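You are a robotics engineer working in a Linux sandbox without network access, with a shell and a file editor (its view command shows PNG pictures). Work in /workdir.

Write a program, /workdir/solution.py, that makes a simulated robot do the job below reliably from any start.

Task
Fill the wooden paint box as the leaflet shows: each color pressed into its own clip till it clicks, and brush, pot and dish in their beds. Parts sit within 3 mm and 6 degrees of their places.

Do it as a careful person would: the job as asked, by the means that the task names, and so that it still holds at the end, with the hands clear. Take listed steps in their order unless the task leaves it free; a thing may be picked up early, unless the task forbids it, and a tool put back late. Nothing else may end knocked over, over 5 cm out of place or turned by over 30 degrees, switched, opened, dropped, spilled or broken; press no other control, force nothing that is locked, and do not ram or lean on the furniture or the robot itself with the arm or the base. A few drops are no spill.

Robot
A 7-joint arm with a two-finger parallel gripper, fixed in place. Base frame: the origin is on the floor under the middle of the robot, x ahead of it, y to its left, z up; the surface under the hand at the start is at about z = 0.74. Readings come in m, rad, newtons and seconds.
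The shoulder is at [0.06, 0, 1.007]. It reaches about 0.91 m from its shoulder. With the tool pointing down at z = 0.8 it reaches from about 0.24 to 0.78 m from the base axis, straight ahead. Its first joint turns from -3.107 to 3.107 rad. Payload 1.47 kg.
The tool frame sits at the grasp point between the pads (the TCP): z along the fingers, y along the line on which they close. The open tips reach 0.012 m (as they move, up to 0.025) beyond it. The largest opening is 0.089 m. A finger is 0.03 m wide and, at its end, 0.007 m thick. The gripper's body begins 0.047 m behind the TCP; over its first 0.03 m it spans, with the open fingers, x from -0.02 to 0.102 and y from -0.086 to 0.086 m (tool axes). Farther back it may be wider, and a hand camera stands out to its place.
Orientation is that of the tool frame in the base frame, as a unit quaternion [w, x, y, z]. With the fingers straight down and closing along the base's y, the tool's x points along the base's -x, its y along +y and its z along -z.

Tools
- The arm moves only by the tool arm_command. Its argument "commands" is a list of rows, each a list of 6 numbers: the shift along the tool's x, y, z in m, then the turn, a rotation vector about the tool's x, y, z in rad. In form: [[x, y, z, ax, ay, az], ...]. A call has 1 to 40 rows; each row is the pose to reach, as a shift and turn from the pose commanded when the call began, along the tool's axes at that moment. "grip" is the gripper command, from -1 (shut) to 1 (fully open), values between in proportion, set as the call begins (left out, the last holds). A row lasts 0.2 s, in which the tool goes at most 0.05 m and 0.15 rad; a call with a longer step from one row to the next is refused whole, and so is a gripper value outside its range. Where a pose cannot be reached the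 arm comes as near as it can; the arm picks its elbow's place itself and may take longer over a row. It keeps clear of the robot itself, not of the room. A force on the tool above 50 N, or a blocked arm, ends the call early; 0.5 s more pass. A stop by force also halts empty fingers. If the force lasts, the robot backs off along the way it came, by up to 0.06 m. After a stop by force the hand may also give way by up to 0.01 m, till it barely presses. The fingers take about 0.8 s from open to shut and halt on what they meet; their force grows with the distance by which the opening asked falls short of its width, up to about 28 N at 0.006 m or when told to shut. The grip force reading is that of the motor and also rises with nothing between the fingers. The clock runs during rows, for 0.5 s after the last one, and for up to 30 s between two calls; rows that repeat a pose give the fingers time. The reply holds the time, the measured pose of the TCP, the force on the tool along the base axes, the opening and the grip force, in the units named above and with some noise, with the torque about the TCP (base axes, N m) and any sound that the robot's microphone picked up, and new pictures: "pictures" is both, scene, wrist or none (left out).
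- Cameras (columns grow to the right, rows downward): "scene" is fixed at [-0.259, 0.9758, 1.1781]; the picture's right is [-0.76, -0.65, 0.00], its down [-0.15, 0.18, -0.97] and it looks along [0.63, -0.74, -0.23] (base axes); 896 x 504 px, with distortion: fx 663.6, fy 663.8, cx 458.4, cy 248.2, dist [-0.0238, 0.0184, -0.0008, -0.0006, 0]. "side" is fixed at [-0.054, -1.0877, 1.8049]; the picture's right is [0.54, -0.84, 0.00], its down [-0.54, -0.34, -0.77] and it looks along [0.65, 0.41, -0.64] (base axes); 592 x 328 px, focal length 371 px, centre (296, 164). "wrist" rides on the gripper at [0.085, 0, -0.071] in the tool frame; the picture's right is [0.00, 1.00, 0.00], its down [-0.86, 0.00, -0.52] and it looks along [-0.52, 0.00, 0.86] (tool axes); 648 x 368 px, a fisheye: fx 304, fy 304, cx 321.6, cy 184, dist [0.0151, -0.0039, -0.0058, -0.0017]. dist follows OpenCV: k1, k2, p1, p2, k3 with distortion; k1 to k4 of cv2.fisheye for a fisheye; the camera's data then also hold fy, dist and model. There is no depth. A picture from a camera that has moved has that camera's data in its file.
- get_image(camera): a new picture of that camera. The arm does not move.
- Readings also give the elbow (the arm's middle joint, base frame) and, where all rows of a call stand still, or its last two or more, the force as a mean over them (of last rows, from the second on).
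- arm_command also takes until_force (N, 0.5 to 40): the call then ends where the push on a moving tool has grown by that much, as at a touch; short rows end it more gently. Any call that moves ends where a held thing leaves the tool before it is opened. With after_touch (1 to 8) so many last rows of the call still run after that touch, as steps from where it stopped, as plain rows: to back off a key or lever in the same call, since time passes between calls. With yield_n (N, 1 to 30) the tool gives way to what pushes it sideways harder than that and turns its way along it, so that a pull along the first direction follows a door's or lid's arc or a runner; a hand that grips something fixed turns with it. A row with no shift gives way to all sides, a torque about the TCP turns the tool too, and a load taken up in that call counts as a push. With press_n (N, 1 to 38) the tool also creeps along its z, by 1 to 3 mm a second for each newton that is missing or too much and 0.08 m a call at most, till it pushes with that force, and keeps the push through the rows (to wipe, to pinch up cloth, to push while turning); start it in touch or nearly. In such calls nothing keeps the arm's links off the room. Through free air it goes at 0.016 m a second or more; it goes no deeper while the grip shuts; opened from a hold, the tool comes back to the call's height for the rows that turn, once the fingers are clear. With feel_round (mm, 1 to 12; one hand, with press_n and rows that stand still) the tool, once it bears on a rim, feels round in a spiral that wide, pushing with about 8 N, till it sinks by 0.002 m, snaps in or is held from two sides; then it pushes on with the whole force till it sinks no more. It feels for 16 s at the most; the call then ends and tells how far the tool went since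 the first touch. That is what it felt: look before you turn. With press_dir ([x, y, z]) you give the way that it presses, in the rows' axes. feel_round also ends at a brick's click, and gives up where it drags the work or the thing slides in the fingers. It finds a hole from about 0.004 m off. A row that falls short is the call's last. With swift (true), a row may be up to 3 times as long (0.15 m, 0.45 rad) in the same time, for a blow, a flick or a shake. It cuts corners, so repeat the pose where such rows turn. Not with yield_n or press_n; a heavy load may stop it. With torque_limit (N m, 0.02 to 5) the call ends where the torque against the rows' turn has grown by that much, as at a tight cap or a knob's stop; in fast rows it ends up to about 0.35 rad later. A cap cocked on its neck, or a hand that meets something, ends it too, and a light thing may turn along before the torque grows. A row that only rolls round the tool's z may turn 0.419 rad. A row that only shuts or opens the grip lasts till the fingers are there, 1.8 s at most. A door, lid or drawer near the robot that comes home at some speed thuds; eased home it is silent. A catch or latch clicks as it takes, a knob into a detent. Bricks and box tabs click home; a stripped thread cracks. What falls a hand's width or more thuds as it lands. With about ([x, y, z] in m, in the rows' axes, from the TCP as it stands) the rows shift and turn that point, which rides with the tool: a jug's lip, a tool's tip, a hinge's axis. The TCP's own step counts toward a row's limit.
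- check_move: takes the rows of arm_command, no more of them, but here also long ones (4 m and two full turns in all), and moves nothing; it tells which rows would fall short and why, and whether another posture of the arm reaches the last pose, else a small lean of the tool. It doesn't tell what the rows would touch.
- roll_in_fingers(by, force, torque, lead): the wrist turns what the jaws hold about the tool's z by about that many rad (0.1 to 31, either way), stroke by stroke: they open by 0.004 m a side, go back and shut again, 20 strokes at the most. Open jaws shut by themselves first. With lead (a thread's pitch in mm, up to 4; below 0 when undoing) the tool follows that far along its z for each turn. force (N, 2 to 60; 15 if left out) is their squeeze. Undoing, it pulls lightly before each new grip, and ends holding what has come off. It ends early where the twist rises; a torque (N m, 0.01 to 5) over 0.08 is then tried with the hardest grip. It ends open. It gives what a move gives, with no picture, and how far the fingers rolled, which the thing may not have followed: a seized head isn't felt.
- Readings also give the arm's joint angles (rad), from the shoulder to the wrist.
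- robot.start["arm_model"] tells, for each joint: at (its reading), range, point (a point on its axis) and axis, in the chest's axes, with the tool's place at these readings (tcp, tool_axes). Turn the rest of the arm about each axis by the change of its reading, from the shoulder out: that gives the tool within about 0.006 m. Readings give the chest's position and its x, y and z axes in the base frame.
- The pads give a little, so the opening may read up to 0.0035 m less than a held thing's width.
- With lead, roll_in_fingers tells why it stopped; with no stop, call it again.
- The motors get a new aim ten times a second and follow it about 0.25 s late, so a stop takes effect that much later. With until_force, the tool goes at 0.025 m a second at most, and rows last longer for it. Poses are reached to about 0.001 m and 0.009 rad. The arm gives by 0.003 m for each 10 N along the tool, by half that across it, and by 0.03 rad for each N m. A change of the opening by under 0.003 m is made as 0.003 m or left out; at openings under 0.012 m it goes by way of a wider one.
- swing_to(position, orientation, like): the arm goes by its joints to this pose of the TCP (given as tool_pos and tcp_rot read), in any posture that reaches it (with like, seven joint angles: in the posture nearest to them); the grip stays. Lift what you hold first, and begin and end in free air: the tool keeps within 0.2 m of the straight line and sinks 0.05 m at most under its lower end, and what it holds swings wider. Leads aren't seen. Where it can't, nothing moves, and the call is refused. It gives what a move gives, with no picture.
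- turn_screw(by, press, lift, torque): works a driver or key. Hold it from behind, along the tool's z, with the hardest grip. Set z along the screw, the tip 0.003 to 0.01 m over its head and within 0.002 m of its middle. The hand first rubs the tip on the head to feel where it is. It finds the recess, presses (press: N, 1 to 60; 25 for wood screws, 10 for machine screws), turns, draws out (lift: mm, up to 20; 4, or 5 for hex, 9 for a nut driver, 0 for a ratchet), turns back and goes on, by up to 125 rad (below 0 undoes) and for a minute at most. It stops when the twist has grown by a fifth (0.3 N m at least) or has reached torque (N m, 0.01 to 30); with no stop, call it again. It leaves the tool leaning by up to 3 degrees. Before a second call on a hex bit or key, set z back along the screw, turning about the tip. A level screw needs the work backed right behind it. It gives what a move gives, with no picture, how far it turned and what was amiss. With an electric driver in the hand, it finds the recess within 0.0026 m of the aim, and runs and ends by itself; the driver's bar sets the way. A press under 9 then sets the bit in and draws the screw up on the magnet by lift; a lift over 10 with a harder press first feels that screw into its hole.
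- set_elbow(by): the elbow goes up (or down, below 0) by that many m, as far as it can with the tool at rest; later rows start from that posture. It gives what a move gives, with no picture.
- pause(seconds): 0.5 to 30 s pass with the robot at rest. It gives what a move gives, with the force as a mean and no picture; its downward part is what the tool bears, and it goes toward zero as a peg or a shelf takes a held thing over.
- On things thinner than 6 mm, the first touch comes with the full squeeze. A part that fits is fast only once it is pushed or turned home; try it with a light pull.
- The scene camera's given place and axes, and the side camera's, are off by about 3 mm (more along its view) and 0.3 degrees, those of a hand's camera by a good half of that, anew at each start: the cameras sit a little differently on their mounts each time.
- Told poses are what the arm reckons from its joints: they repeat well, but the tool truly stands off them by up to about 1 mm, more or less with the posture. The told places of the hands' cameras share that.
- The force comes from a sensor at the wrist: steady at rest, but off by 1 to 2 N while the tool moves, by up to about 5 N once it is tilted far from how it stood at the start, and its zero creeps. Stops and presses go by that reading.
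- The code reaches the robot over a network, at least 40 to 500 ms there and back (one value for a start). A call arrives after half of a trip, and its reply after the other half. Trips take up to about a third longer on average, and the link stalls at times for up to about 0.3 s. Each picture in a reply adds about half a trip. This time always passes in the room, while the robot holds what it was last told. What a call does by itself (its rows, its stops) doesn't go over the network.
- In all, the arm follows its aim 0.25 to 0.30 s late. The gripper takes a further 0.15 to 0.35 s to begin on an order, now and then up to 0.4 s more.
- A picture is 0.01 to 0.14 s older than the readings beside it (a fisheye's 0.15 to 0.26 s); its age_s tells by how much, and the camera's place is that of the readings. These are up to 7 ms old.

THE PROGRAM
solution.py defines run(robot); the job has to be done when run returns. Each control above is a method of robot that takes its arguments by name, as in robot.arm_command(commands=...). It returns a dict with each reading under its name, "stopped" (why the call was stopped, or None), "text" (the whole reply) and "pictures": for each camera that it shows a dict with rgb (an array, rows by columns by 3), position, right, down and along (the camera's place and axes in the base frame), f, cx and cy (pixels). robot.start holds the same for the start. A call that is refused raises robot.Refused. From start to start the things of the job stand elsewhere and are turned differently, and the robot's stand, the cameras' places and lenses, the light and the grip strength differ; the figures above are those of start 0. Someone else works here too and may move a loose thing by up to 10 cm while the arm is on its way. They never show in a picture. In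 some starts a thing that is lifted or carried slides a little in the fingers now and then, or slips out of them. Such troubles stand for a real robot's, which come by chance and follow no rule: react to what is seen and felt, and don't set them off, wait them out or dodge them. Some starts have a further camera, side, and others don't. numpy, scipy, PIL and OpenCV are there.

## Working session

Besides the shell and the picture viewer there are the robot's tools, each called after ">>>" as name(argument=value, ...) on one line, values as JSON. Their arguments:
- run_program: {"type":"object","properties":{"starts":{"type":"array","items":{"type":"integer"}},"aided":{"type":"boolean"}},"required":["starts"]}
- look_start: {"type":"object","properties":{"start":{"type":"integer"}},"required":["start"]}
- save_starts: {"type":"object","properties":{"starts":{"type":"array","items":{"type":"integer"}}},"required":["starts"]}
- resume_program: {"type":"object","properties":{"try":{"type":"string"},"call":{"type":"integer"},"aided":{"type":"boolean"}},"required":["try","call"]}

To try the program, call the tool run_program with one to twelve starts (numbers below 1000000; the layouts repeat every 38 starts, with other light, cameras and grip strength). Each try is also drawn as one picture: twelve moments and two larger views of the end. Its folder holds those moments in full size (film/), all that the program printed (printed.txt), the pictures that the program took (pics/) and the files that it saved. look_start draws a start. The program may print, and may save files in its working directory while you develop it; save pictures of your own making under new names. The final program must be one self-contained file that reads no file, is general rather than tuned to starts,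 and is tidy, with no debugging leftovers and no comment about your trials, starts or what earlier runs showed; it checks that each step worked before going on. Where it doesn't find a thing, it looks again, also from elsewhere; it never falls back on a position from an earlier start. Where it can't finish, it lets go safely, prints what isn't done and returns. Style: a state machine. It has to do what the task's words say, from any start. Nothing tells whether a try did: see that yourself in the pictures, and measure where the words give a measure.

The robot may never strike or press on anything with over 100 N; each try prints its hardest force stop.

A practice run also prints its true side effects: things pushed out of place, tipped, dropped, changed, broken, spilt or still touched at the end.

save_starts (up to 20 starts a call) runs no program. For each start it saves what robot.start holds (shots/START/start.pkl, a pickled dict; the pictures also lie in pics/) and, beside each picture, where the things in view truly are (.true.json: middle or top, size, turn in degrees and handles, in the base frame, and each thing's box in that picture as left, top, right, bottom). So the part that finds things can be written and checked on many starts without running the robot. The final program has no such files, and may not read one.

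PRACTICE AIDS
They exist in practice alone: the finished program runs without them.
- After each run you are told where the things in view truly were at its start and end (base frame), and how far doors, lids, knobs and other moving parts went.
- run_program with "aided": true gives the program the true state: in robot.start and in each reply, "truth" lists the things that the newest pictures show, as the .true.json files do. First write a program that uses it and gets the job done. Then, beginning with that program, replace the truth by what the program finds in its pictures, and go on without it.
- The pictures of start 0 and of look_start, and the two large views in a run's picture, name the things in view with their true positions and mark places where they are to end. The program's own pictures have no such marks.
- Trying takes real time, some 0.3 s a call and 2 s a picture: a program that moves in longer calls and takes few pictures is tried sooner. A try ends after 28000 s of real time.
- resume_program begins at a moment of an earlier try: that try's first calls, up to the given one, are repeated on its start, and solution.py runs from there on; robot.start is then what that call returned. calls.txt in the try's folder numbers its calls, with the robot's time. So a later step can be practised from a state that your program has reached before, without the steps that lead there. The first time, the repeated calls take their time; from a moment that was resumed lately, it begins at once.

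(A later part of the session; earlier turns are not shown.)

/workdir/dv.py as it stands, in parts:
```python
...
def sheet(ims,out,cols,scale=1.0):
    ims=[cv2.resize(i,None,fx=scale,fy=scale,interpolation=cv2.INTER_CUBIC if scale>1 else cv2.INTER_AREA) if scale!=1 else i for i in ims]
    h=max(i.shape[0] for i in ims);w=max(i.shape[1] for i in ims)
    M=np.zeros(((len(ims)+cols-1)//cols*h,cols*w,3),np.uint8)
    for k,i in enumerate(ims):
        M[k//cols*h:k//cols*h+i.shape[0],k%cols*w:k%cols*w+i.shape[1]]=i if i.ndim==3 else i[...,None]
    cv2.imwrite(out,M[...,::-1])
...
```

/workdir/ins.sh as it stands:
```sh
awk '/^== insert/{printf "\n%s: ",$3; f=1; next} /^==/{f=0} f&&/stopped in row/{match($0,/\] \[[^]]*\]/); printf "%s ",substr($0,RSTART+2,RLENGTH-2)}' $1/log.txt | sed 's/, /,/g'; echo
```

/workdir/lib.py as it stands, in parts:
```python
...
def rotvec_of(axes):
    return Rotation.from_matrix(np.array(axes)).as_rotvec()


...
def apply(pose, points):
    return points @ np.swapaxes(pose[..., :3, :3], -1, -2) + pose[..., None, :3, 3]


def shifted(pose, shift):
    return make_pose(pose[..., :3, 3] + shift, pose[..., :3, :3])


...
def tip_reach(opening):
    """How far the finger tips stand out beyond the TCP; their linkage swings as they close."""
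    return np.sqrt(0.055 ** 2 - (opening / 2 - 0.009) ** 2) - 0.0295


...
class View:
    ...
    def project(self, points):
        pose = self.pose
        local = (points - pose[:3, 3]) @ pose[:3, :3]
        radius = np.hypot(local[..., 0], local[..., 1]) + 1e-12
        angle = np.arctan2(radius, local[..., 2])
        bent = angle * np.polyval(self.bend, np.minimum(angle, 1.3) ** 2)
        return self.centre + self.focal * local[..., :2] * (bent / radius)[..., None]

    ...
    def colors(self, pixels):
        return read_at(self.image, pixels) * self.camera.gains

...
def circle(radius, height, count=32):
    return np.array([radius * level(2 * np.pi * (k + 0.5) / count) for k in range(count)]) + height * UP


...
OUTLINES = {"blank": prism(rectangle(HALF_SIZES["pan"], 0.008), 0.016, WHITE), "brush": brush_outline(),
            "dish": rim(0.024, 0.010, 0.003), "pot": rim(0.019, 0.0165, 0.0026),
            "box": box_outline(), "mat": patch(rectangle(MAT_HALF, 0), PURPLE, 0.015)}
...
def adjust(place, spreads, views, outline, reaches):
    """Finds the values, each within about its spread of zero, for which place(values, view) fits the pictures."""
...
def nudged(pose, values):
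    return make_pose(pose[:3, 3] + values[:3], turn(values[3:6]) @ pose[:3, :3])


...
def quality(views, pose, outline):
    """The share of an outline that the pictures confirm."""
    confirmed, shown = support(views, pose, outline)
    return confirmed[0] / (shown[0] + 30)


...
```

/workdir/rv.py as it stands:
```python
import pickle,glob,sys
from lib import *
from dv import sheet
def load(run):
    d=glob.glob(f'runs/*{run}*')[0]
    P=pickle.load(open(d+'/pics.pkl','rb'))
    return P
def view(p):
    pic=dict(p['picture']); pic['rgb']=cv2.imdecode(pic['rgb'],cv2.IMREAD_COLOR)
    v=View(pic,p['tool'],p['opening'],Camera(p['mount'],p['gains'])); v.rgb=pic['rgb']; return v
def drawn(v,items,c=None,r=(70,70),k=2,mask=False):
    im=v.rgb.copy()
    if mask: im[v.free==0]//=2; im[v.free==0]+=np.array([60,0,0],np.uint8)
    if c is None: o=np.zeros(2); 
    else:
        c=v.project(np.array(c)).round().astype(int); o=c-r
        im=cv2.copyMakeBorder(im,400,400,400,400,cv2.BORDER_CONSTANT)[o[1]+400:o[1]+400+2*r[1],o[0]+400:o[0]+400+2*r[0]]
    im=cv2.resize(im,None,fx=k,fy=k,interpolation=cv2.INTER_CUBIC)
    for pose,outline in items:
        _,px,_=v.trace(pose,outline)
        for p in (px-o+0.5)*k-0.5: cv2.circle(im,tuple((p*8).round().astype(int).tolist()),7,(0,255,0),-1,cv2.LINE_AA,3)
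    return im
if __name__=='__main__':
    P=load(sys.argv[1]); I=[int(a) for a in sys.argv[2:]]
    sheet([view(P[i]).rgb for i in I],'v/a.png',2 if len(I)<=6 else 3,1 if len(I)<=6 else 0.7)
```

```bash
cd /workdir; for s in 0 9 30; do echo; echo S$s; sh ins.sh runs/013_start$s; grep -E 'inhand|sits (brush|dish|pot)' runs/013_start$s/log.txt | tr '\n' ' ' | sed 's/   inhand//g; s/, /,/g'; done; awk '/^== insert red/{f=1} /^== (press|recover)/{if(f) exit} f' runs/013_start9/log.txt | cut -c1-220
```

```text
S0

white: [0.3,-0.1,3.2] [0.5,-1.3,1.7] 
yellow: [0.0,0.4,3.2] [-0.1,0.3,1.4] 
orange: [-0.5,-0.2,2.9] [-0.1,0.3,1.4] 
red: [0.4,0.0,6.4] [1.6,0.7,3.5] 
red: [-0.1,0.1,1.5] 
pink: [-0.2,0.4,1.3] 
purple: [0.5,0.1,1.4] 
blue: [0.0,0.3,4.5] [0.5,0.3,4.3] [-1.9,-0.4,2.3] 
teal: [-0.1,-0.3,1.4] 
green: [0.4,1.0,4.4] [0.9,0.6,3.8] [-0.2,0.6,3.5] [-0.3,-2.8,1.7] 
brown: [0.0,-0.1,1.0] 
grey: [0.1,-0.1,3.2] [0.9,-0.2,1.5] 
black: [0.2,-0.2,1.3] 
dish: [0.1,0.2,-0.1] 
pot: [0.3,0.0,-0.1] 
 [0.0,-0.8,0.0]  [-0.35,-0.77,0.0]  [-0.16,-0.74,0.0]  None  [1.89,-1.19,0.0]  [1.52,-1.1,0.0]  [0.44,-1.29,0.0]  [0.63,-1.1,0.0]  [-1.59,-0.8,0.0]  [0.04,-1.22,0.0]  [-0.34,-0.69,0.0]  [-0.04,-0.86,0.0]  [0.12,-0.72,0.0]  [-0.02,-1.13,0.0]  None  [0.46,-0.92,0.0]    sits brush True [-0.7,-0.6,0.0] 0.6 0.94  [0.45,-0.89,0.0]    sits dish True [-0.2,0.7,0.0] 0.1 0.75  [0.14,-1.04,0.0]    sits pot True [0.4,0.4,0.0] 0.2 0.6    sits brush True [-0.8,-0.6,0.0] 0.6 0.94    sits dish True [-0.3,0.6,0.0] 0.1 0.73    sits pot True [0.4,0.5,0.0] 0.2 0.59 
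S9

white: [0.7,0.9,3.4] [0.6,0.5,3.4] [-0.0,-0.0,4.1] [2.1,-0.6,0.9] 
yellow: [-0.4,0.9,3.3] [-0.1,0.6,3.8] [0.2,1.1,1.3] 
orange: [0.4,0.3,3.2] [0.3,0.0,3.3] [0.7,-2.7,1.0] 
red: [0.3,1.3,2.7] [0.0,0.1,8.8] 
red: [0.2,0.3,8.8] [-0.4,-0.4,9.4] [0.4,-0.2,9.1] 
red: [-0.1,1.0,1.5] 
pink: [0.3,1.4,1.6] 
purple: [-0.3,-0.6,9.3] [0.5,-0.3,9.5] [0.3,0.3,9.2] 
purple: [0.1,0.6,3.6] [-0.3,0.1,8.5] 
purple: [0.0,1.0,1.3] 
blue: [0.5,0.9,3.0] [0.3,0.8,3.0] [0.3,1.1,0.9] 
teal: [-0.4,1.0,3.2] [-0.3,0.8,3.0] [-0.1,0.5,3.6] [-0.7,1.9,1.4] 
green: [0.1,0.2,3.4] [-0.4,1.5,0.7] 
brown: [-0.7,1.0,2.9] [-0.2,0.2,3.5] [-0.9,0.9,1.0] 
grey: [-0.1,-0.5,1.3] 
black: [0.3,0.1,1.7] 
dish: [0.2,0.1,-0.2] 
pot: [-0.5,0.4,-0.5] 
 [0.0,0.0,0.0]  [1.53,0.0,0.0]  [1.63,1.69,0.0]  [1.71,0.0,0.0]  [1.62,0.0,0.0]  None  [0.9,0.0,0.0]  [1.39,0.0,0.0]  [1.65,0.0,0.0]  [1.89,1.65,0.0]  [1.61,0.0,0.0]  [-1.0,0.0,0.0]  [0.88,0.0,0.0]  [-1.93,0.0,0.0]  [1.13,0.0,0.0]  [-0.85,1.74,0.0]  [0.97,1.69,0.0]  [-0.68,-0.0,0.0]    sits brush True [0.1,-1.3,0.0] 0.1 0.92  None  [-0.65,1.46,0.0]    sits dish True [0.1,0.4,0.0] 0.2 0.68  [-0.84,1.54,0.0]    sits pot True [0.5,0.6,0.0] 0.3 0.72    sits brush True [0.2,-1.3,0.0] 0.0 0.92    sits dish True [-0.0,0.4,0.0] 0.3 0.69    sits pot True [0.5,0.5,0.0] 0.3 0.72 
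S30

white: [-0.6,0.3,4.9] [0.1,0.2,4.4] [1.8,0.9,1.1] 
yellow: [0.4,0.7,1.2] 
orange: [0.0,0.5,3.5] [0.1,0.7,1.4] 
red: [0.2,0.3,9.2] [0.2,0.4,3.2] [0.3,0.5,3.1] [0.8,0.4,1.3] 
pink: [-0.1,-0.0,9.6] 
pink: [0.2,0.7,3.3] [0.4,0.3,1.5] 
purple: [0.3,0.7,1.3] 
blue: [0.3,0.4,1.4] 
teal: [-0.4,0.1,3.0] [-0.5,0.3,3.1] [-0.5,0.4,3.1] [1.0,-2.3,1.1] 
green: [-0.1,0.4,1.5] 
brown: [0.2,0.3,8.6] [-0.0,0.1,8.4] [0.6,0.0,3.7] 
brown: [-0.6,0.5,1.4] 
grey: [-0.2,0.5,2.9] [-0.1,0.6,2.8] [-0.2,0.9,2.8] [-0.1,0.3,1.1] 
black: [-0.0,0.8,9.1] [-0.1,-0.0,8.8] 
black: [-0.0,0.0,1.4] 
dish: [0.1,0.2,0.5] 
pot: [-0.3,0.2,-0.0] 
 [0.0,0.0,0.0]  [-0.25,0.0,0.0]  [0.05,0.0,0.0]  [-1.25,0.0,0.0]  [0.12,0.0,0.0]  [-0.35,0.0,0.0]  [0.05,0.0,0.0]  [0.52,0.0,0.0]  [-0.16,0.0,0.0]  [-0.08,0.0,0.0]  [0.12,0.0,0.0]  [-0.87,0.0,0.0]  [-0.91,0.0,0.0]  [0.45,0.0,0.0]  [-0.8,0.0,0.0]  [0.97,-0.72,0.0]    sits brush True [0.4,-0.1,0.0] 0.3 0.92  [0.95,0.0,0.0]    sits dish True [-0.2,-0.2,0.0] 0.0 0.83  [0.19,0.0,0.0]    sits pot True [0.3,0.4,0.0] 0.1 0.55    sits brush True [0.6,-0.1,0.0] 0.3 0.91    sits dish True [-0.2,-0.4,0.0] 0.1 0.79    sits pot True [0.0,0.1,0.0] 0.2 0.54 == insert red t 543.6 call 179
      [0.5594, -0.0313, 0.8133] [-0.1, -0.1, 20.0] F [1.0, 0.3, -0.1] gap 0.0321  
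      [0.5596, -0.0314, 0.8071] [-0.2, -0.0, 13.8] F [0.8, 0.3, 0.2] gap 0.0321  
      [0.5597, -0.0314, 0.8025] [-0.1, 0.4, 9.2] F [1.0, 0.6, 0.7] gap 0.0321  
      [0.5608, -0.0317, 0.796] [0.3, 1.3, 2.7] F [2.2, 0.4, -0.3] gap 0.0321 stopped in row 6: the force on the tool changed by as much a 
      [0.5594, -0.032, 0.8086] [0.5, -0.3, 15.3] F [0.9, 0.4, -0.1] gap 0.0321  
      [0.5595, -0.0311, 0.8072] [-0.3, 0.1, 13.9] F [0.7, 0.4, 0.0] gap 0.0321  
      [0.5596, -0.0311, 0.8025] [-0.4, 0.2, 9.2] F [0.3, 0.3, 1.4] gap 0.0321  
      [0.5598, -0.0316, 0.8021] [0.0, 0.1, 8.8] F [0.7, 0.2, 0.0] gap 0.0321 stopped in row 2: the force on the tool changed by as much a 
!! Setback('it does not go in') time_s: 555.3 / tool_pos: [0.5598, -0.0316, 0.8021] / tcp_rot: [0.001, 0.715, -0.699, -0.004] / contact_force: [0.7, 0.2, 0.0] / moment: [-0.05, 0.1, -0.01] / finger_gap: 0.0321 / grasp_fo
```

View /workdir/runs/013_start9/film.png

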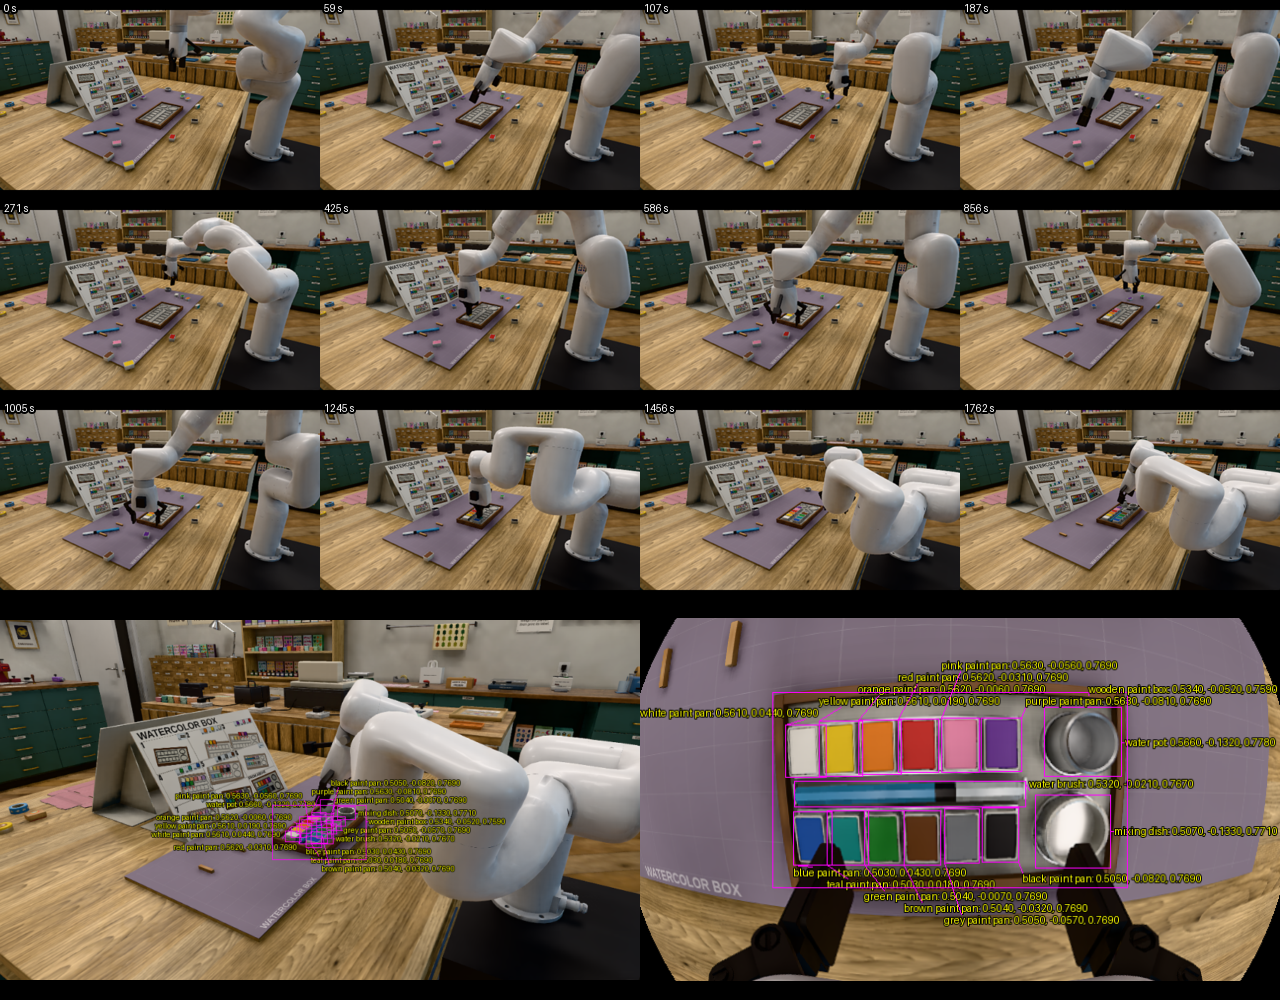

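```bash
cd /workdir && export OMP_NUM_THREADS=1 OPENBLAS_NUM_THREADS=1 && cat > t_a.py <<'E'
from rv import *
def fp(view, opening):
    ticks=np.arange(-0.004,0.004,0.0001)
    depths=tip_reach(opening)-np.arange(0.003,0.012,0.001)
    found=[]
    for side in (1,-1):
        points=np.stack(np.broadcast_arrays(0.015,side*(opening/2+0.0074)+ticks,depths[:,None]),axis=-1)
        profile=np.sqrt(view.colors(view.project(apply(view.tool,points))).mean(axis=-1)).mean(axis=0)
        rise=side*(profile[8:]-profile[:-8])
        w=np.maximum(rise-0.7*rise.max(),0)
        found.append(w@ticks[4:-4]/w.sum())
    return np.array(found)
ims=[]
for r in ('013_start0','013_start9','013_start30'):
    P=load(r); print(r,'mount',(P[-1]['mount'][:3,3]*1e3).round(1),np.degrees(rotvec_of(P[-1]['mount'][:3,:3])).round(2))
    I=[i for i,p in enumerate(P) if p['state'].startswith('carry')]
    print(' '.join(str((fp(view(P[i]),P[i]['opening'])*1e3).round(1)) for i in I))
    print('j3',[round(P[i]['joints'][2],1) for i in range(0,len(P),6)])
    for i in (I[1],I[9]):
        v=view(P[i]); o=P[i]['opening']; t=tip_reach(o)
        im=drawn(v,[],c=v.tool[:3,3]+v.tool[:3,2]*0.018,r=(80,45),k=4); c=v.project(v.tool[:3,3]+v.tool[:3,2]*0.018).round()-(80,45)
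        for s in (1,-1):
            for d in (0.003,0.007,0.011): cv2.circle(im,tuple(((v.project(apply(v.tool,np.array([[0.015,s*(o/2+0.0074),t-d]]))[0])-c+0.5)*4).astype(int).tolist()),2,(0,255,0),-1)
        ims.append(im)
sheet(ims,'v/a.png',2)
E
python t_a.py
```

```text
013_start0 mount [ 1.2 -0.3  0.5] [-0.14 -0.15  0.17]
[-0.9 -0.7] [-1.  -0.5] [-1.  -0.5] [-1.3 -0.9] [-1.3 -1.1] [-1.2 -1. ] [-1.5 -1.1] [-1.2 -1. ] [-0.9 -0.8] [-1.3 -1.2] [-0.8 -0.6] [-0.8 -0.9] [-0.7 -0.7] [-1.1 -1.1] [-0.3  2. ] [-1.4 -0.4] [-0.6 -1.2] [-1.1 -0.9]
j3 [-0.1, 0.2, 0.2, 0.2, -0.2, -0.7, -0.5, 0.1, 0.3, 0.3, 0.1, -0.3, 0.0, -0.1, -0.1, 0.3, 0.3, 1.1, 0.4, 0.5, 0.3, 0.4, 0.7, 0.9, 1.1, 0.2]
013_start9 mount [ 0.6  0.5 -1.3] [-0.05  0.29  0.25]
[1.  2.3] [0.8 2.2] [1.1 2.3] [0.9 2.3] [0.8 2.2] [1.1 2.5] [0.7 2.2] [0.9 2.2] [0.6 2. ] [1.1 2.3] [0.6 1.9] [1.1 2.4] [0.9 2.2] [1.  2.3] [1.  2.3] [1.2 2.4] [1.1 2.3] [-2.8 -1.1] [1.1 2.4] [0.9 2. ] [1.1 2. ]
j3 [-0.1, 0.2, 0.1, 0.0, -0.6, 0.4, -0.0, -0.2, -0.3, -0.0, -0.0, -0.3, -0.2, -0.4, -0.4, -0.6, -0.9, -0.6, -0.1, -0.1, -0.7, -1.6, -1.6, -1.7, -1.7, -1.8, -1.8, -1.7, -1.8, -1.8, -1.8]
013_start30 mount [ 0.9 -0.3  2.3] [ 0.01  0.07 -0.22]
[-0.5  1.7] [-0.3  2.1] [-0.3  2.2] [-0.1  2.2] [-0.3  2.2] [-0.5  1.8] [-0.5  1.8] [-0.5  2. ] [-0.2  2.4] [-0.4  2.1] [-0.3  2.2] [-0.2  2.1] [-0.2  2.2] [-0.2  1.9] [-0.2  2.2] [-1.3 -0.1] [-0.6  2.2] [-0.7  2.1]
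j3 [-0.1, 0.3, 0.5, 0.5, 1.0, 1.8, 0.9, 0.8, 1.1, 1.3, -0.1, -0.2, -0.4, -0.4, 0.0, 0.2, -0.4, -0.2, -0.1, -0.1, 0.2, -0.7, -0.5, -0.5]
```

View /workdir/v/a.png

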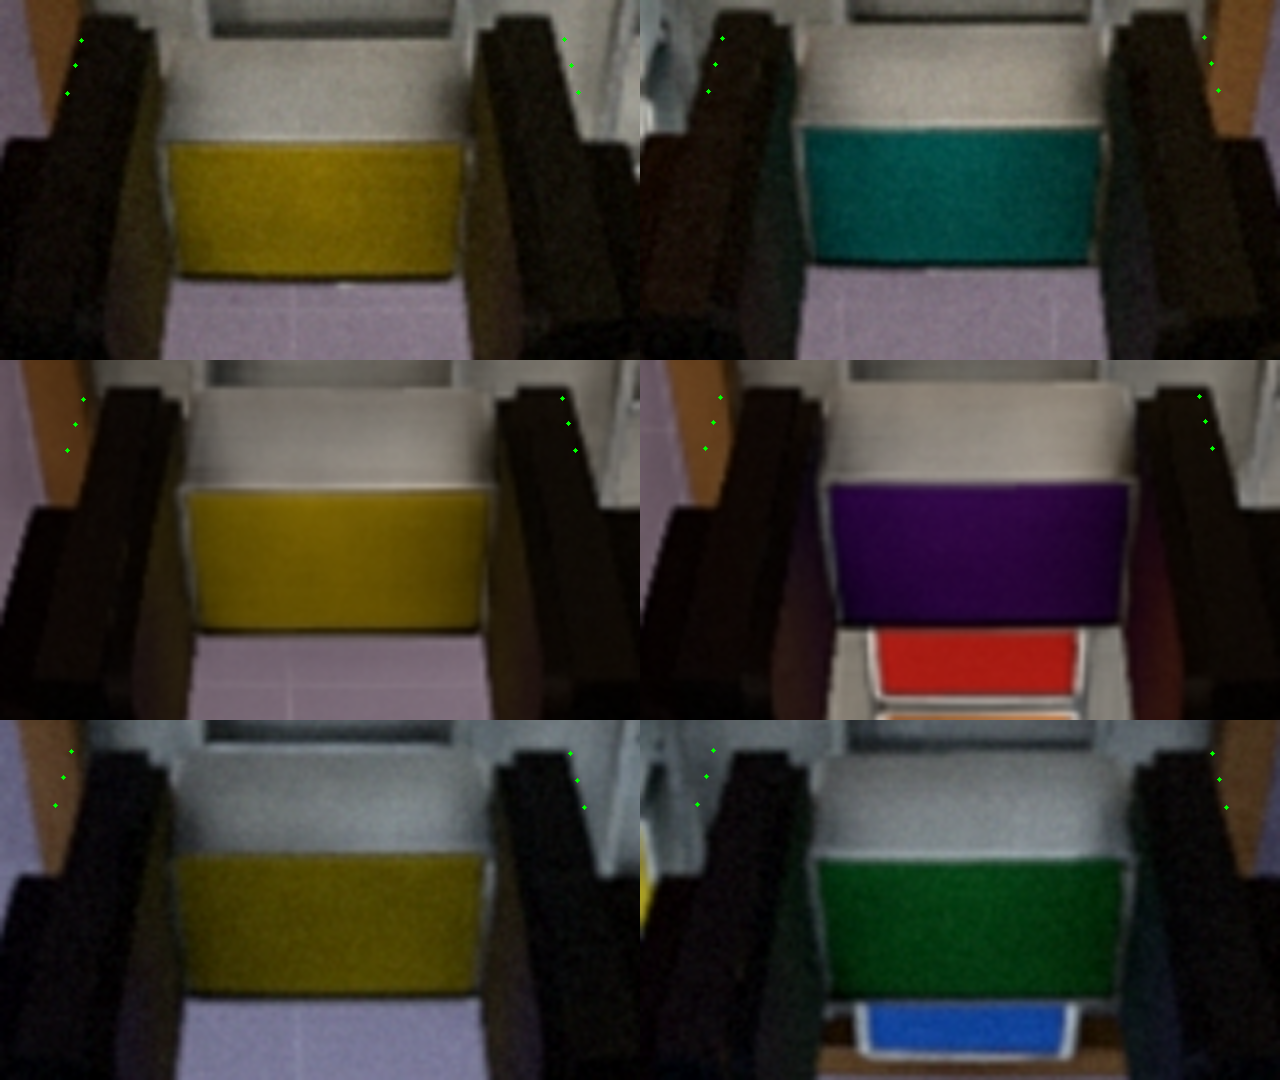

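```bash
cd /workdir && export OMP_NUM_THREADS=1 OPENBLAS_NUM_THREADS=1 && for s in 0 9 30; do grep -m1 '   box' runs/013_start$s/log.txt; sed -n 1,12p runs/013_start$s/log.txt | grep -v pic | cut -c1-150; awk '/^== press/{c++} c==2&&/stopped in/{print; exit}' runs/013_start$s/log.txt| cut -c1-100; done; cat > t_a.py <<'E'
from rv import *
for r in ('013_start0','013_start9','013_start30'):
    P=load(r); p=P[0]['picture']; print(r,{k:p[k] for k in ('f','fy','cx','cy','dist')}, (np.linalg.inv(P[0]['tool'])@np.r_[p['position'],1]).round(4))
    I=[i for i,p in enumerate(P) if p['state'].startswith('carry')][1:10]
    out=[]
    for i in I:
        v=view(P[i]); held=P[i]['held']; e=[]
        ticks=np.arange(-0.004,0.004,0.0001)
        for side in (1,-1):
            pts=np.stack(np.broadcast_arrays(held[0,3]+np.arange(-0.005,0.005,0.001)[:,None],side*0.0147+ticks,held[2,3]-0.0075),axis=-1)
            c=v.colors(v.project(apply(v.tool,pts))).mean(0); prof=np.ptp(c,axis=-1); rise=-side*(prof[8:]-prof[:-8]); w=np.maximum(rise-0.7*rise.max(),0); e.append(w@ticks[4:-4]/w.sum())
        out.append((np.array(e)*1e3).round(1))
    print(*out)
E
python t_a.py
```

```text
   box [0.5367, 0.0484, 0.7487] -90.15
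== find_the_box None t 0.0 call 1
      [0.4798, 0.0792, 1.0498]  F [0.1, 0.3, 0.1] gap 0.0889  
      [0.4799, 0.0793, 1.0501]  F [0.1, 0.2, 0.2] gap 0.0889  
      [0.5084, -0.0316, 0.8255]  F [0.0, -0.1, 0.3] gap 0.0  
      [0.5087, -0.031, 0.7855]  F [0.0, 0.0, 1.0] gap 0.0 stopped in row 23: the force on the tool changed by as much  
      [0.5086, -0.0311, 0.8258]  F [0.3, -0.1, -0.1] gap 0.0  
      [0.5375, 0.0255, 0.8377]  F [0.2, 0.1, -0.1] gap 0.0889  
      [0.5562, 0.0487, 0.8634]  F [0.1, -0.1, -0.2] gap 0.0889  
      [0.5321, 0.044, 0.821]  F [0.3, 0.0, -0.0] gap 0.0889  
      [0.5647, 0.1154, 0.8027]  F [0.2, 0.1, 1.0] gap 0.0 stopped in row 6: the force on the tool ch
   box [0.5341, -0.0507, 0.7493] -90.18
== find_the_box None t 0.0 call 1
      [0.4803, 0.0799, 1.0498]  F [-0.3, 1.2, -0.4] gap 0.0888  
      [0.4802, 0.0798, 1.0501]  F [-0.2, 1.3, -0.3] gap 0.0888  
      [0.5059, -0.1258, 0.8258]  F [0.2, 0.1, 0.0] gap 0.0  
      [0.5063, -0.1256, 0.7861]  F [-0.3, 0.0, 0.7] gap 0.0 stopped in row 23: the force on the tool changed by as much  
      [0.5057, -0.1258, 0.8264]  F [0.1, -0.1, -0.3] gap 0.0  
      [0.5347, -0.069, 0.8384]  F [0.0, 0.2, -0.1] gap 0.0888  
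      [0.5543, -0.0456, 0.8641]  F [-0.0, 0.0, -0.2] gap 0.0888  
      [0.5297, -0.05, 0.8218]  F [0.1, 0.0, -0.0] gap 0.0888  
      [0.5617, 0.0178, 0.8034]  F [0.6, 0.0, 0.3] gap 0.0 stopped in row 6: the force on the tool ch
   box [0.5347, 0.2021, 0.7484] -89.69
== find_the_box None t 0.0 call 1
      [0.4797, 0.08, 1.0498]  F [-0.1, 0.1, 0.3] gap 0.0888  
      [0.4797, 0.0802, 1.0498]  F [-0.1, 0.2, 0.3] gap 0.0888  
      [0.5051, 0.1243, 0.8252]  F [0.0, 0.2, 0.2] gap 0.0  
      [0.506, 0.1241, 0.7852]  F [-0.1, -0.1, 0.3] gap 0.0 stopped in row 23: the force on the tool changed by as much  
      [0.5052, 0.1243, 0.8253]  F [0.0, 0.0, 0.1] gap 0.0  
      [0.5345, 0.1809, 0.8374]  F [0.1, 0.2, 0.2] gap 0.0888  
      [0.5538, 0.2037, 0.8629]  F [-0.1, 0.0, 0.1] gap 0.0888  
      [0.529, 0.1995, 0.8203]  F [-0.0, -0.0, 0.1] gap 0.0888  
      [0.5632, 0.2717, 0.8026]  F [-0.1, 0.0, 0.0] gap 0.0 stopped in row 6: the force on the tool c
013_start0 {'f': 304.0, 'fy': 304.0, 'cx': 321.6, 'cy': 184.0, 'dist': array([ 0.0151, -0.0039, -0.0058, -0.0017])} [ 0.0854  0.0019 -0.0708  1.    ]
[-1.1 -0.4] [-1.  -0.4] [-1.6 -0.7] [-2.  -0.4] [-1.5 -0.7] [-1.6 -0.9] [-1.5 -0.6] [-1.3 -0.6] [-1.6 -0.9]
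013_start9 {'f': 304.0, 'fy': 304.0, 'cx': 321.6, 'cy': 184.0, 'dist': array([ 0.0151, -0.0039, -0.0058, -0.0017])} [ 8.32e-02 -4.00e-04 -7.18e-02  1.00e+00]
[1.2 1.9] [1.5 2.1] [1.2 2. ] [1.1 1.9] [1.1 2.7] [1.1 1.8] [1.2 1.9] [1.  1.7] [1.4 2.1]
013_start30 {'f': 304.0, 'fy': 304.0, 'cx': 321.6, 'cy': 184.0, 'dist': array([ 0.0151, -0.0039, -0.0058, -0.0017])} [ 0.0846 -0.0012 -0.0712  1.    ]
[0.8 1.3] [1.  1.5] [0.8 1.4] [0.8 1.3] [0.5 1.1] [0.6 1.2] [0.4 1.1] [0.7 1.2] [0.5 1.1]
```

```bash
cd /workdir && export OMP_NUM_THREADS=1 OPENBLAS_NUM_THREADS=1 && cat > t_a.py <<'E'
from rv import *
def fp(view, opening):
    ticks=np.arange(-0.004,0.004,0.0001)
    depths=tip_reach(opening)-np.arange(0.005,0.012,0.001)
    found=[]
    for side in (1,-1):
        points=np.stack(np.broadcast_arrays(0.015,side*(opening/2+0.0074)+ticks,depths[:,None]),axis=-1)
        profile=np.sqrt(view.colors(view.project(apply(view.tool,points))).mean(axis=-1)).mean(axis=0)
        rise=side*(profile[8:]-profile[:-8])
        w=np.maximum(rise-0.7*rise.max(),0)
        found.append(w@ticks[4:-4]/w.sum())
    return np.array([np.mean(found),found[0]-found[1]])
ims=[]
for r in ('013_start0','013_start9','013_start30'):
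    P=load(r); print(r)
    for st in ('carry','take','check_one'):
        I=[i for i,p in enumerate(P) if p['state'].startswith(st)][:12]
        print(st,' '.join(str((fp(view(P[i]),P[i]['opening'])*1e3).round(1)) for i in I))
    for st in ('carry','take'):
        i=[i for i,p in enumerate(P) if p['state'].startswith(st)][2]
        v=view(P[i]); ims.append(drawn(v,[],c=v.tool[:3,3]+v.tool[:3,2]*0.0,r=(130,70),k=2.5,mask=False) if 0 else cv2.resize(v.rgb[110:270,190:450],None,fx=2.5,fy=2.5,interpolation=cv2.INTER_CUBIC))
ims=[(255*(i/255.)**0.6).astype(np.uint8) for i in ims]
sheet(ims,'v/a.png',2)
E
python t_a.py
```

```text
013_start0
carry [-0.8 -0.1] [-0.8 -0.5] [-0.7 -0.5] [-1.1 -0.4] [-1.2 -0.2] [-1.1 -0.3] [-1.3 -0.4] [-1.1 -0.2] [-0.7  0.1] [-1.2  0. ] [-0.7 -0.1] [-0.9  0.2]
take [-0.5  1.3] [0.3 1.6] [-0.1  1.4] [ 1.9 -0.8] [-0.3  1.5] [ 1.9 -0.4] [1.4 1. ] [2.1 0.3] [1.4 0.4] [-1.   1.7] [1.4 1. ] [1. 1.]
check_one [1.6 1.7] [1.8 1.7] [1.6 1.9] [1.8 1.8] [1.8 2.1] [1.8 1.9] [1.6 2. ] [1.7 1.9] [1.6 1.7] [1.8 1.6] [1.7 1.7] [1.8 2.1]
013_start9
carry [ 1.6 -1.3] [ 1.5 -1.3] [ 1.7 -1.2] [ 1.6 -1.4] [ 1.5 -1.4] [ 1.8 -1.3] [ 1.5 -1.4] [ 1.5 -1.3] [ 1.3 -1.4] [ 1.7 -1.2] [ 1.2 -1.3] [ 1.7 -1.4]
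take [0.  1.2] [ 1.1 -1.4] [ 0.3 -1.9] [-0.5 -1.8] [-1.  -1.7] [-0.6 -1.7] [ 1.6 -1.1] [ 1.  -1.3] [ 0.2 -1.6] [ 0.5 -1.9] [-0.9 -1.8] [-0.7 -1.7]
check_one [-0.2 -2. ] [-0.2 -2.5] [-0.2 -1.6] [-0.1 -1.9] [-0.1 -1.9] [-0.3 -1.9] [-0.2 -2. ] [-0.2 -2. ] [-0.2 -2. ] [ 0.  -1.2] [-0.1 -2.1] [-0.4 -1.7]
013_start30
carry [ 0.6 -2.3] [ 0.9 -2.5] [ 1.  -2.6] [ 1.  -2.3] [ 0.9 -2.6] [ 0.7 -2.3] [ 0.7 -2.3] [ 0.7 -2.6] [ 1.1 -2.5] [ 0.8 -2.5] [ 0.9 -2.5] [ 1.  -2.4]
take [-1.2  0.3] [-1.2 -0.9] [-0.1 -1.4] [-1.  -1.8] [-1.6 -0.9] [ 1.  -1.5] [-1.2 -0.6] [-1.  -1.4] [-0.5 -1.6] [-0.1 -1.6] [ 1.2 -2. ] [-0.7 -1.4]
check_one [-1.3 -0.7] [-1.4 -0.1] [-1.  -0.4] [-1.1 -0.2] [-1.5 -0.6] [-1.3 -0.3] [-1.4 -0.4] [-1.5 -0.5] [-1.3  0. ] [-1.2 -0.7] [-1.4 -0.5] [-1.1 -0.1]
```

View /workdir/v/a.png

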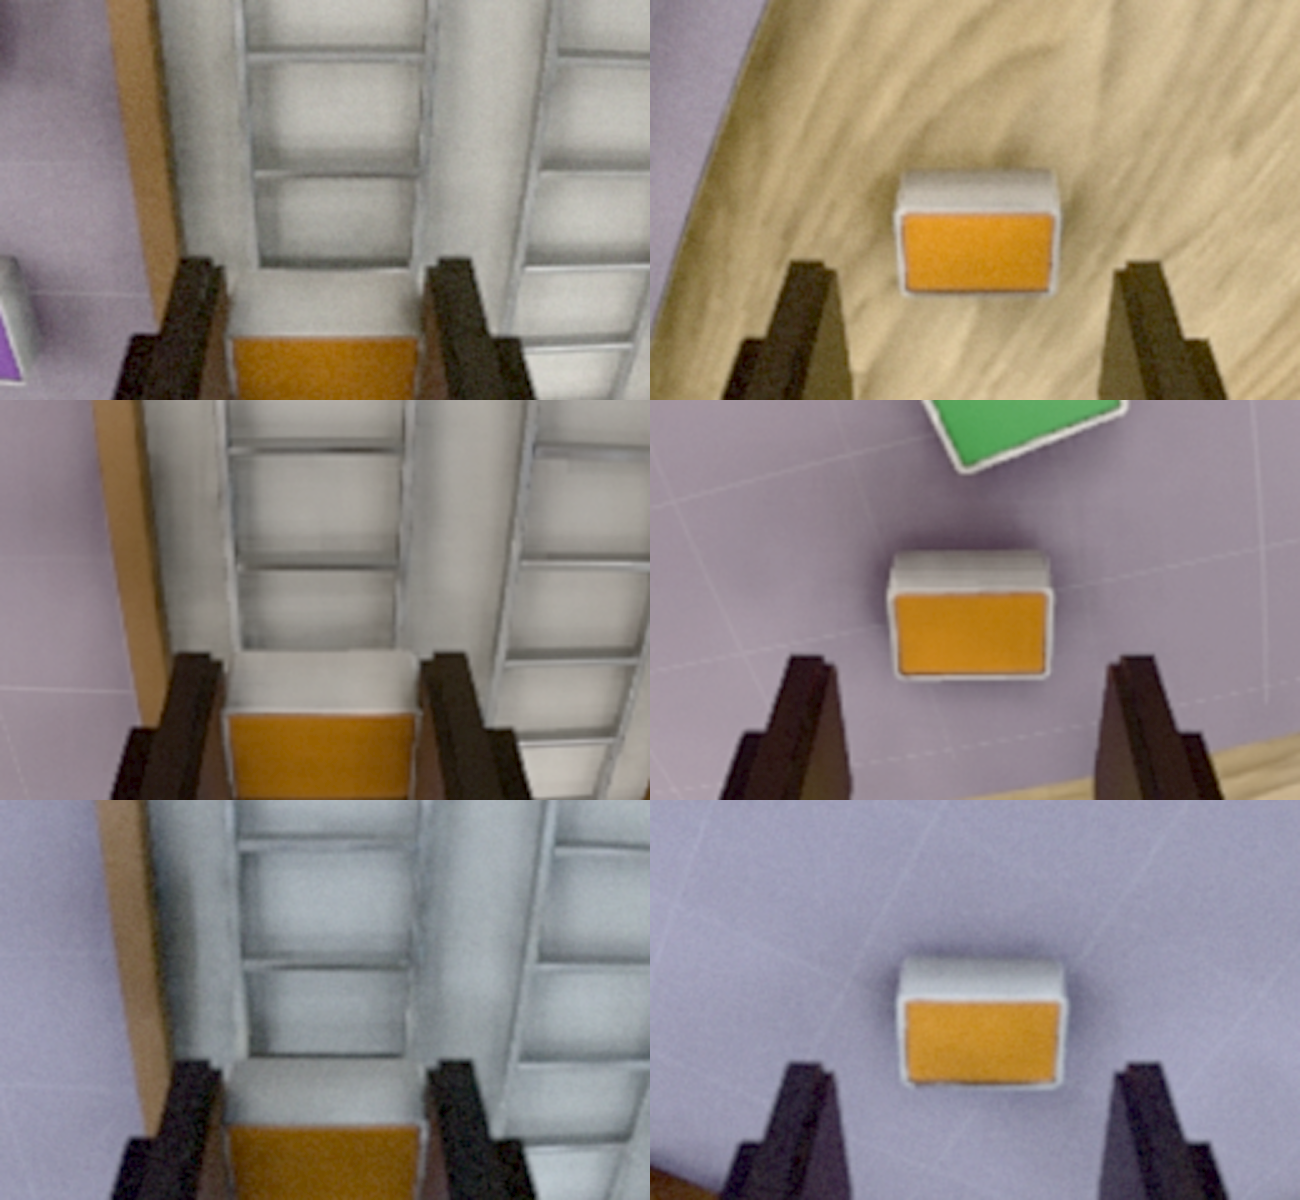

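```bash
cd /workdir && export OMP_NUM_THREADS=1 OPENBLAS_NUM_THREADS=1 && cat > t_a.py <<'E'
from rv import *
ims=[]
for r in ('013_start0','013_start9','013_start30'):
    P=load(r)
    for i,p in enumerate(P):
        n=p['state'][6:]
        if p['state'].startswith('carry') and n in ('brush','dish','pot'):
            v=view(p); held=p['held']; ol=OUTLINES[n]
            pl=lambda x,_: v.tool@shifted(held,(x[0],x[1],0))
            x=adjust(pl,[0.003,0.002],[v],ol,(7,4,2,2))
            pl2=lambda x,_: v.tool@nudged(held,x)
            y=adjust(pl2,[0.003,0.002,0.002,0.0,0.05,0.03],[v],ol,(7,4,2,2))
            print(r,n,(held[:3,3]*1e3).round(1),round(held[0,0],2),(x*1e3).round(1),quality([v],pl(x,0),ol).round(2),'|',(y[:3]*1e3).round(1),np.degrees(y[3:]).round(1),quality([v],pl2(y,0),ol).round(2))
            ims.append(drawn(v,[(v.tool@held,ol)],c=v.tool[:3,3]+v.tool[:3,2]*0.018+v.tool[:3,0]*0.01,r=(90,150),k=1.4))
sheet(ims,'v/a.png',6)
E
python t_a.py
```

```text
013_start0 brush [-1.1 -0.  22.3] -1.0 [-2.5  1. ] 0.92 | [-2.5  0.8  0.1] [0.  1.2 0.3] 0.91
013_start0 brush [-0.1 -0.  22.9] 1.0 [ 0.5 -0.8] 0.84 | [-0.1 -1.   1.1] [0.  0.6 0.3] 0.85
013_start0 dish [ 0.   0.  25.3] -0.26 [ 0.5 -1. ] 0.72 | [-0.3 -0.9  0.5] [ 0.  -1.5  0. ] 0.73
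013_start0 pot [ 1.4  0.  28.9] -0.26 [ 0.1 -1.2] 0.68 | [-1.1 -1.2 -1.2] [ 0.  -4.2  0. ] 0.75
013_start9 brush [-0.6  0.  22.7] -1.0 [-0.9 -1.8] 0.92 | [-0.8 -1.9 -0.5] [0.  1.  0.1] 0.92
013_start9 dish [ 0.9  0.  24.5] -0.5 [-1.7  1.9] 0.7 | [-2.2  1.8  0.2] [ 0.  -1.3  0.1] 0.7
013_start9 dish [ 0.3  0.  24.5] -0.5 [-0.6  1.6] 0.7 | [-1.5  1.5  0.8] [ 0.  -1.3  0. ] 0.71
013_start9 pot [-0.2  0.  30.9] 0.0 [-0.8  1.6] 0.72 | [-1.3  1.6 -2.3] [ 0.  -4.5  0. ] 0.75
013_start30 brush [-1.9 -0.  22.2] -1.0 [ 0.9 -0.8] 0.92 | [ 0.5 -0.6  0.4] [ 0.   1.3 -0.2] 0.91
013_start30 dish [-0.6  0.  23.6] -0.0 [0.9 0.7] 0.69 | [0.  0.7 0.8] [ 0.  -0.9  0. ] 0.69
013_start30 pot [ 0.6  0.  29.7] 0.71 [0.3 0.9] 0.73 | [-1.5  0.8  1.7] [ 0.  -0.9  0. ] 0.74
```

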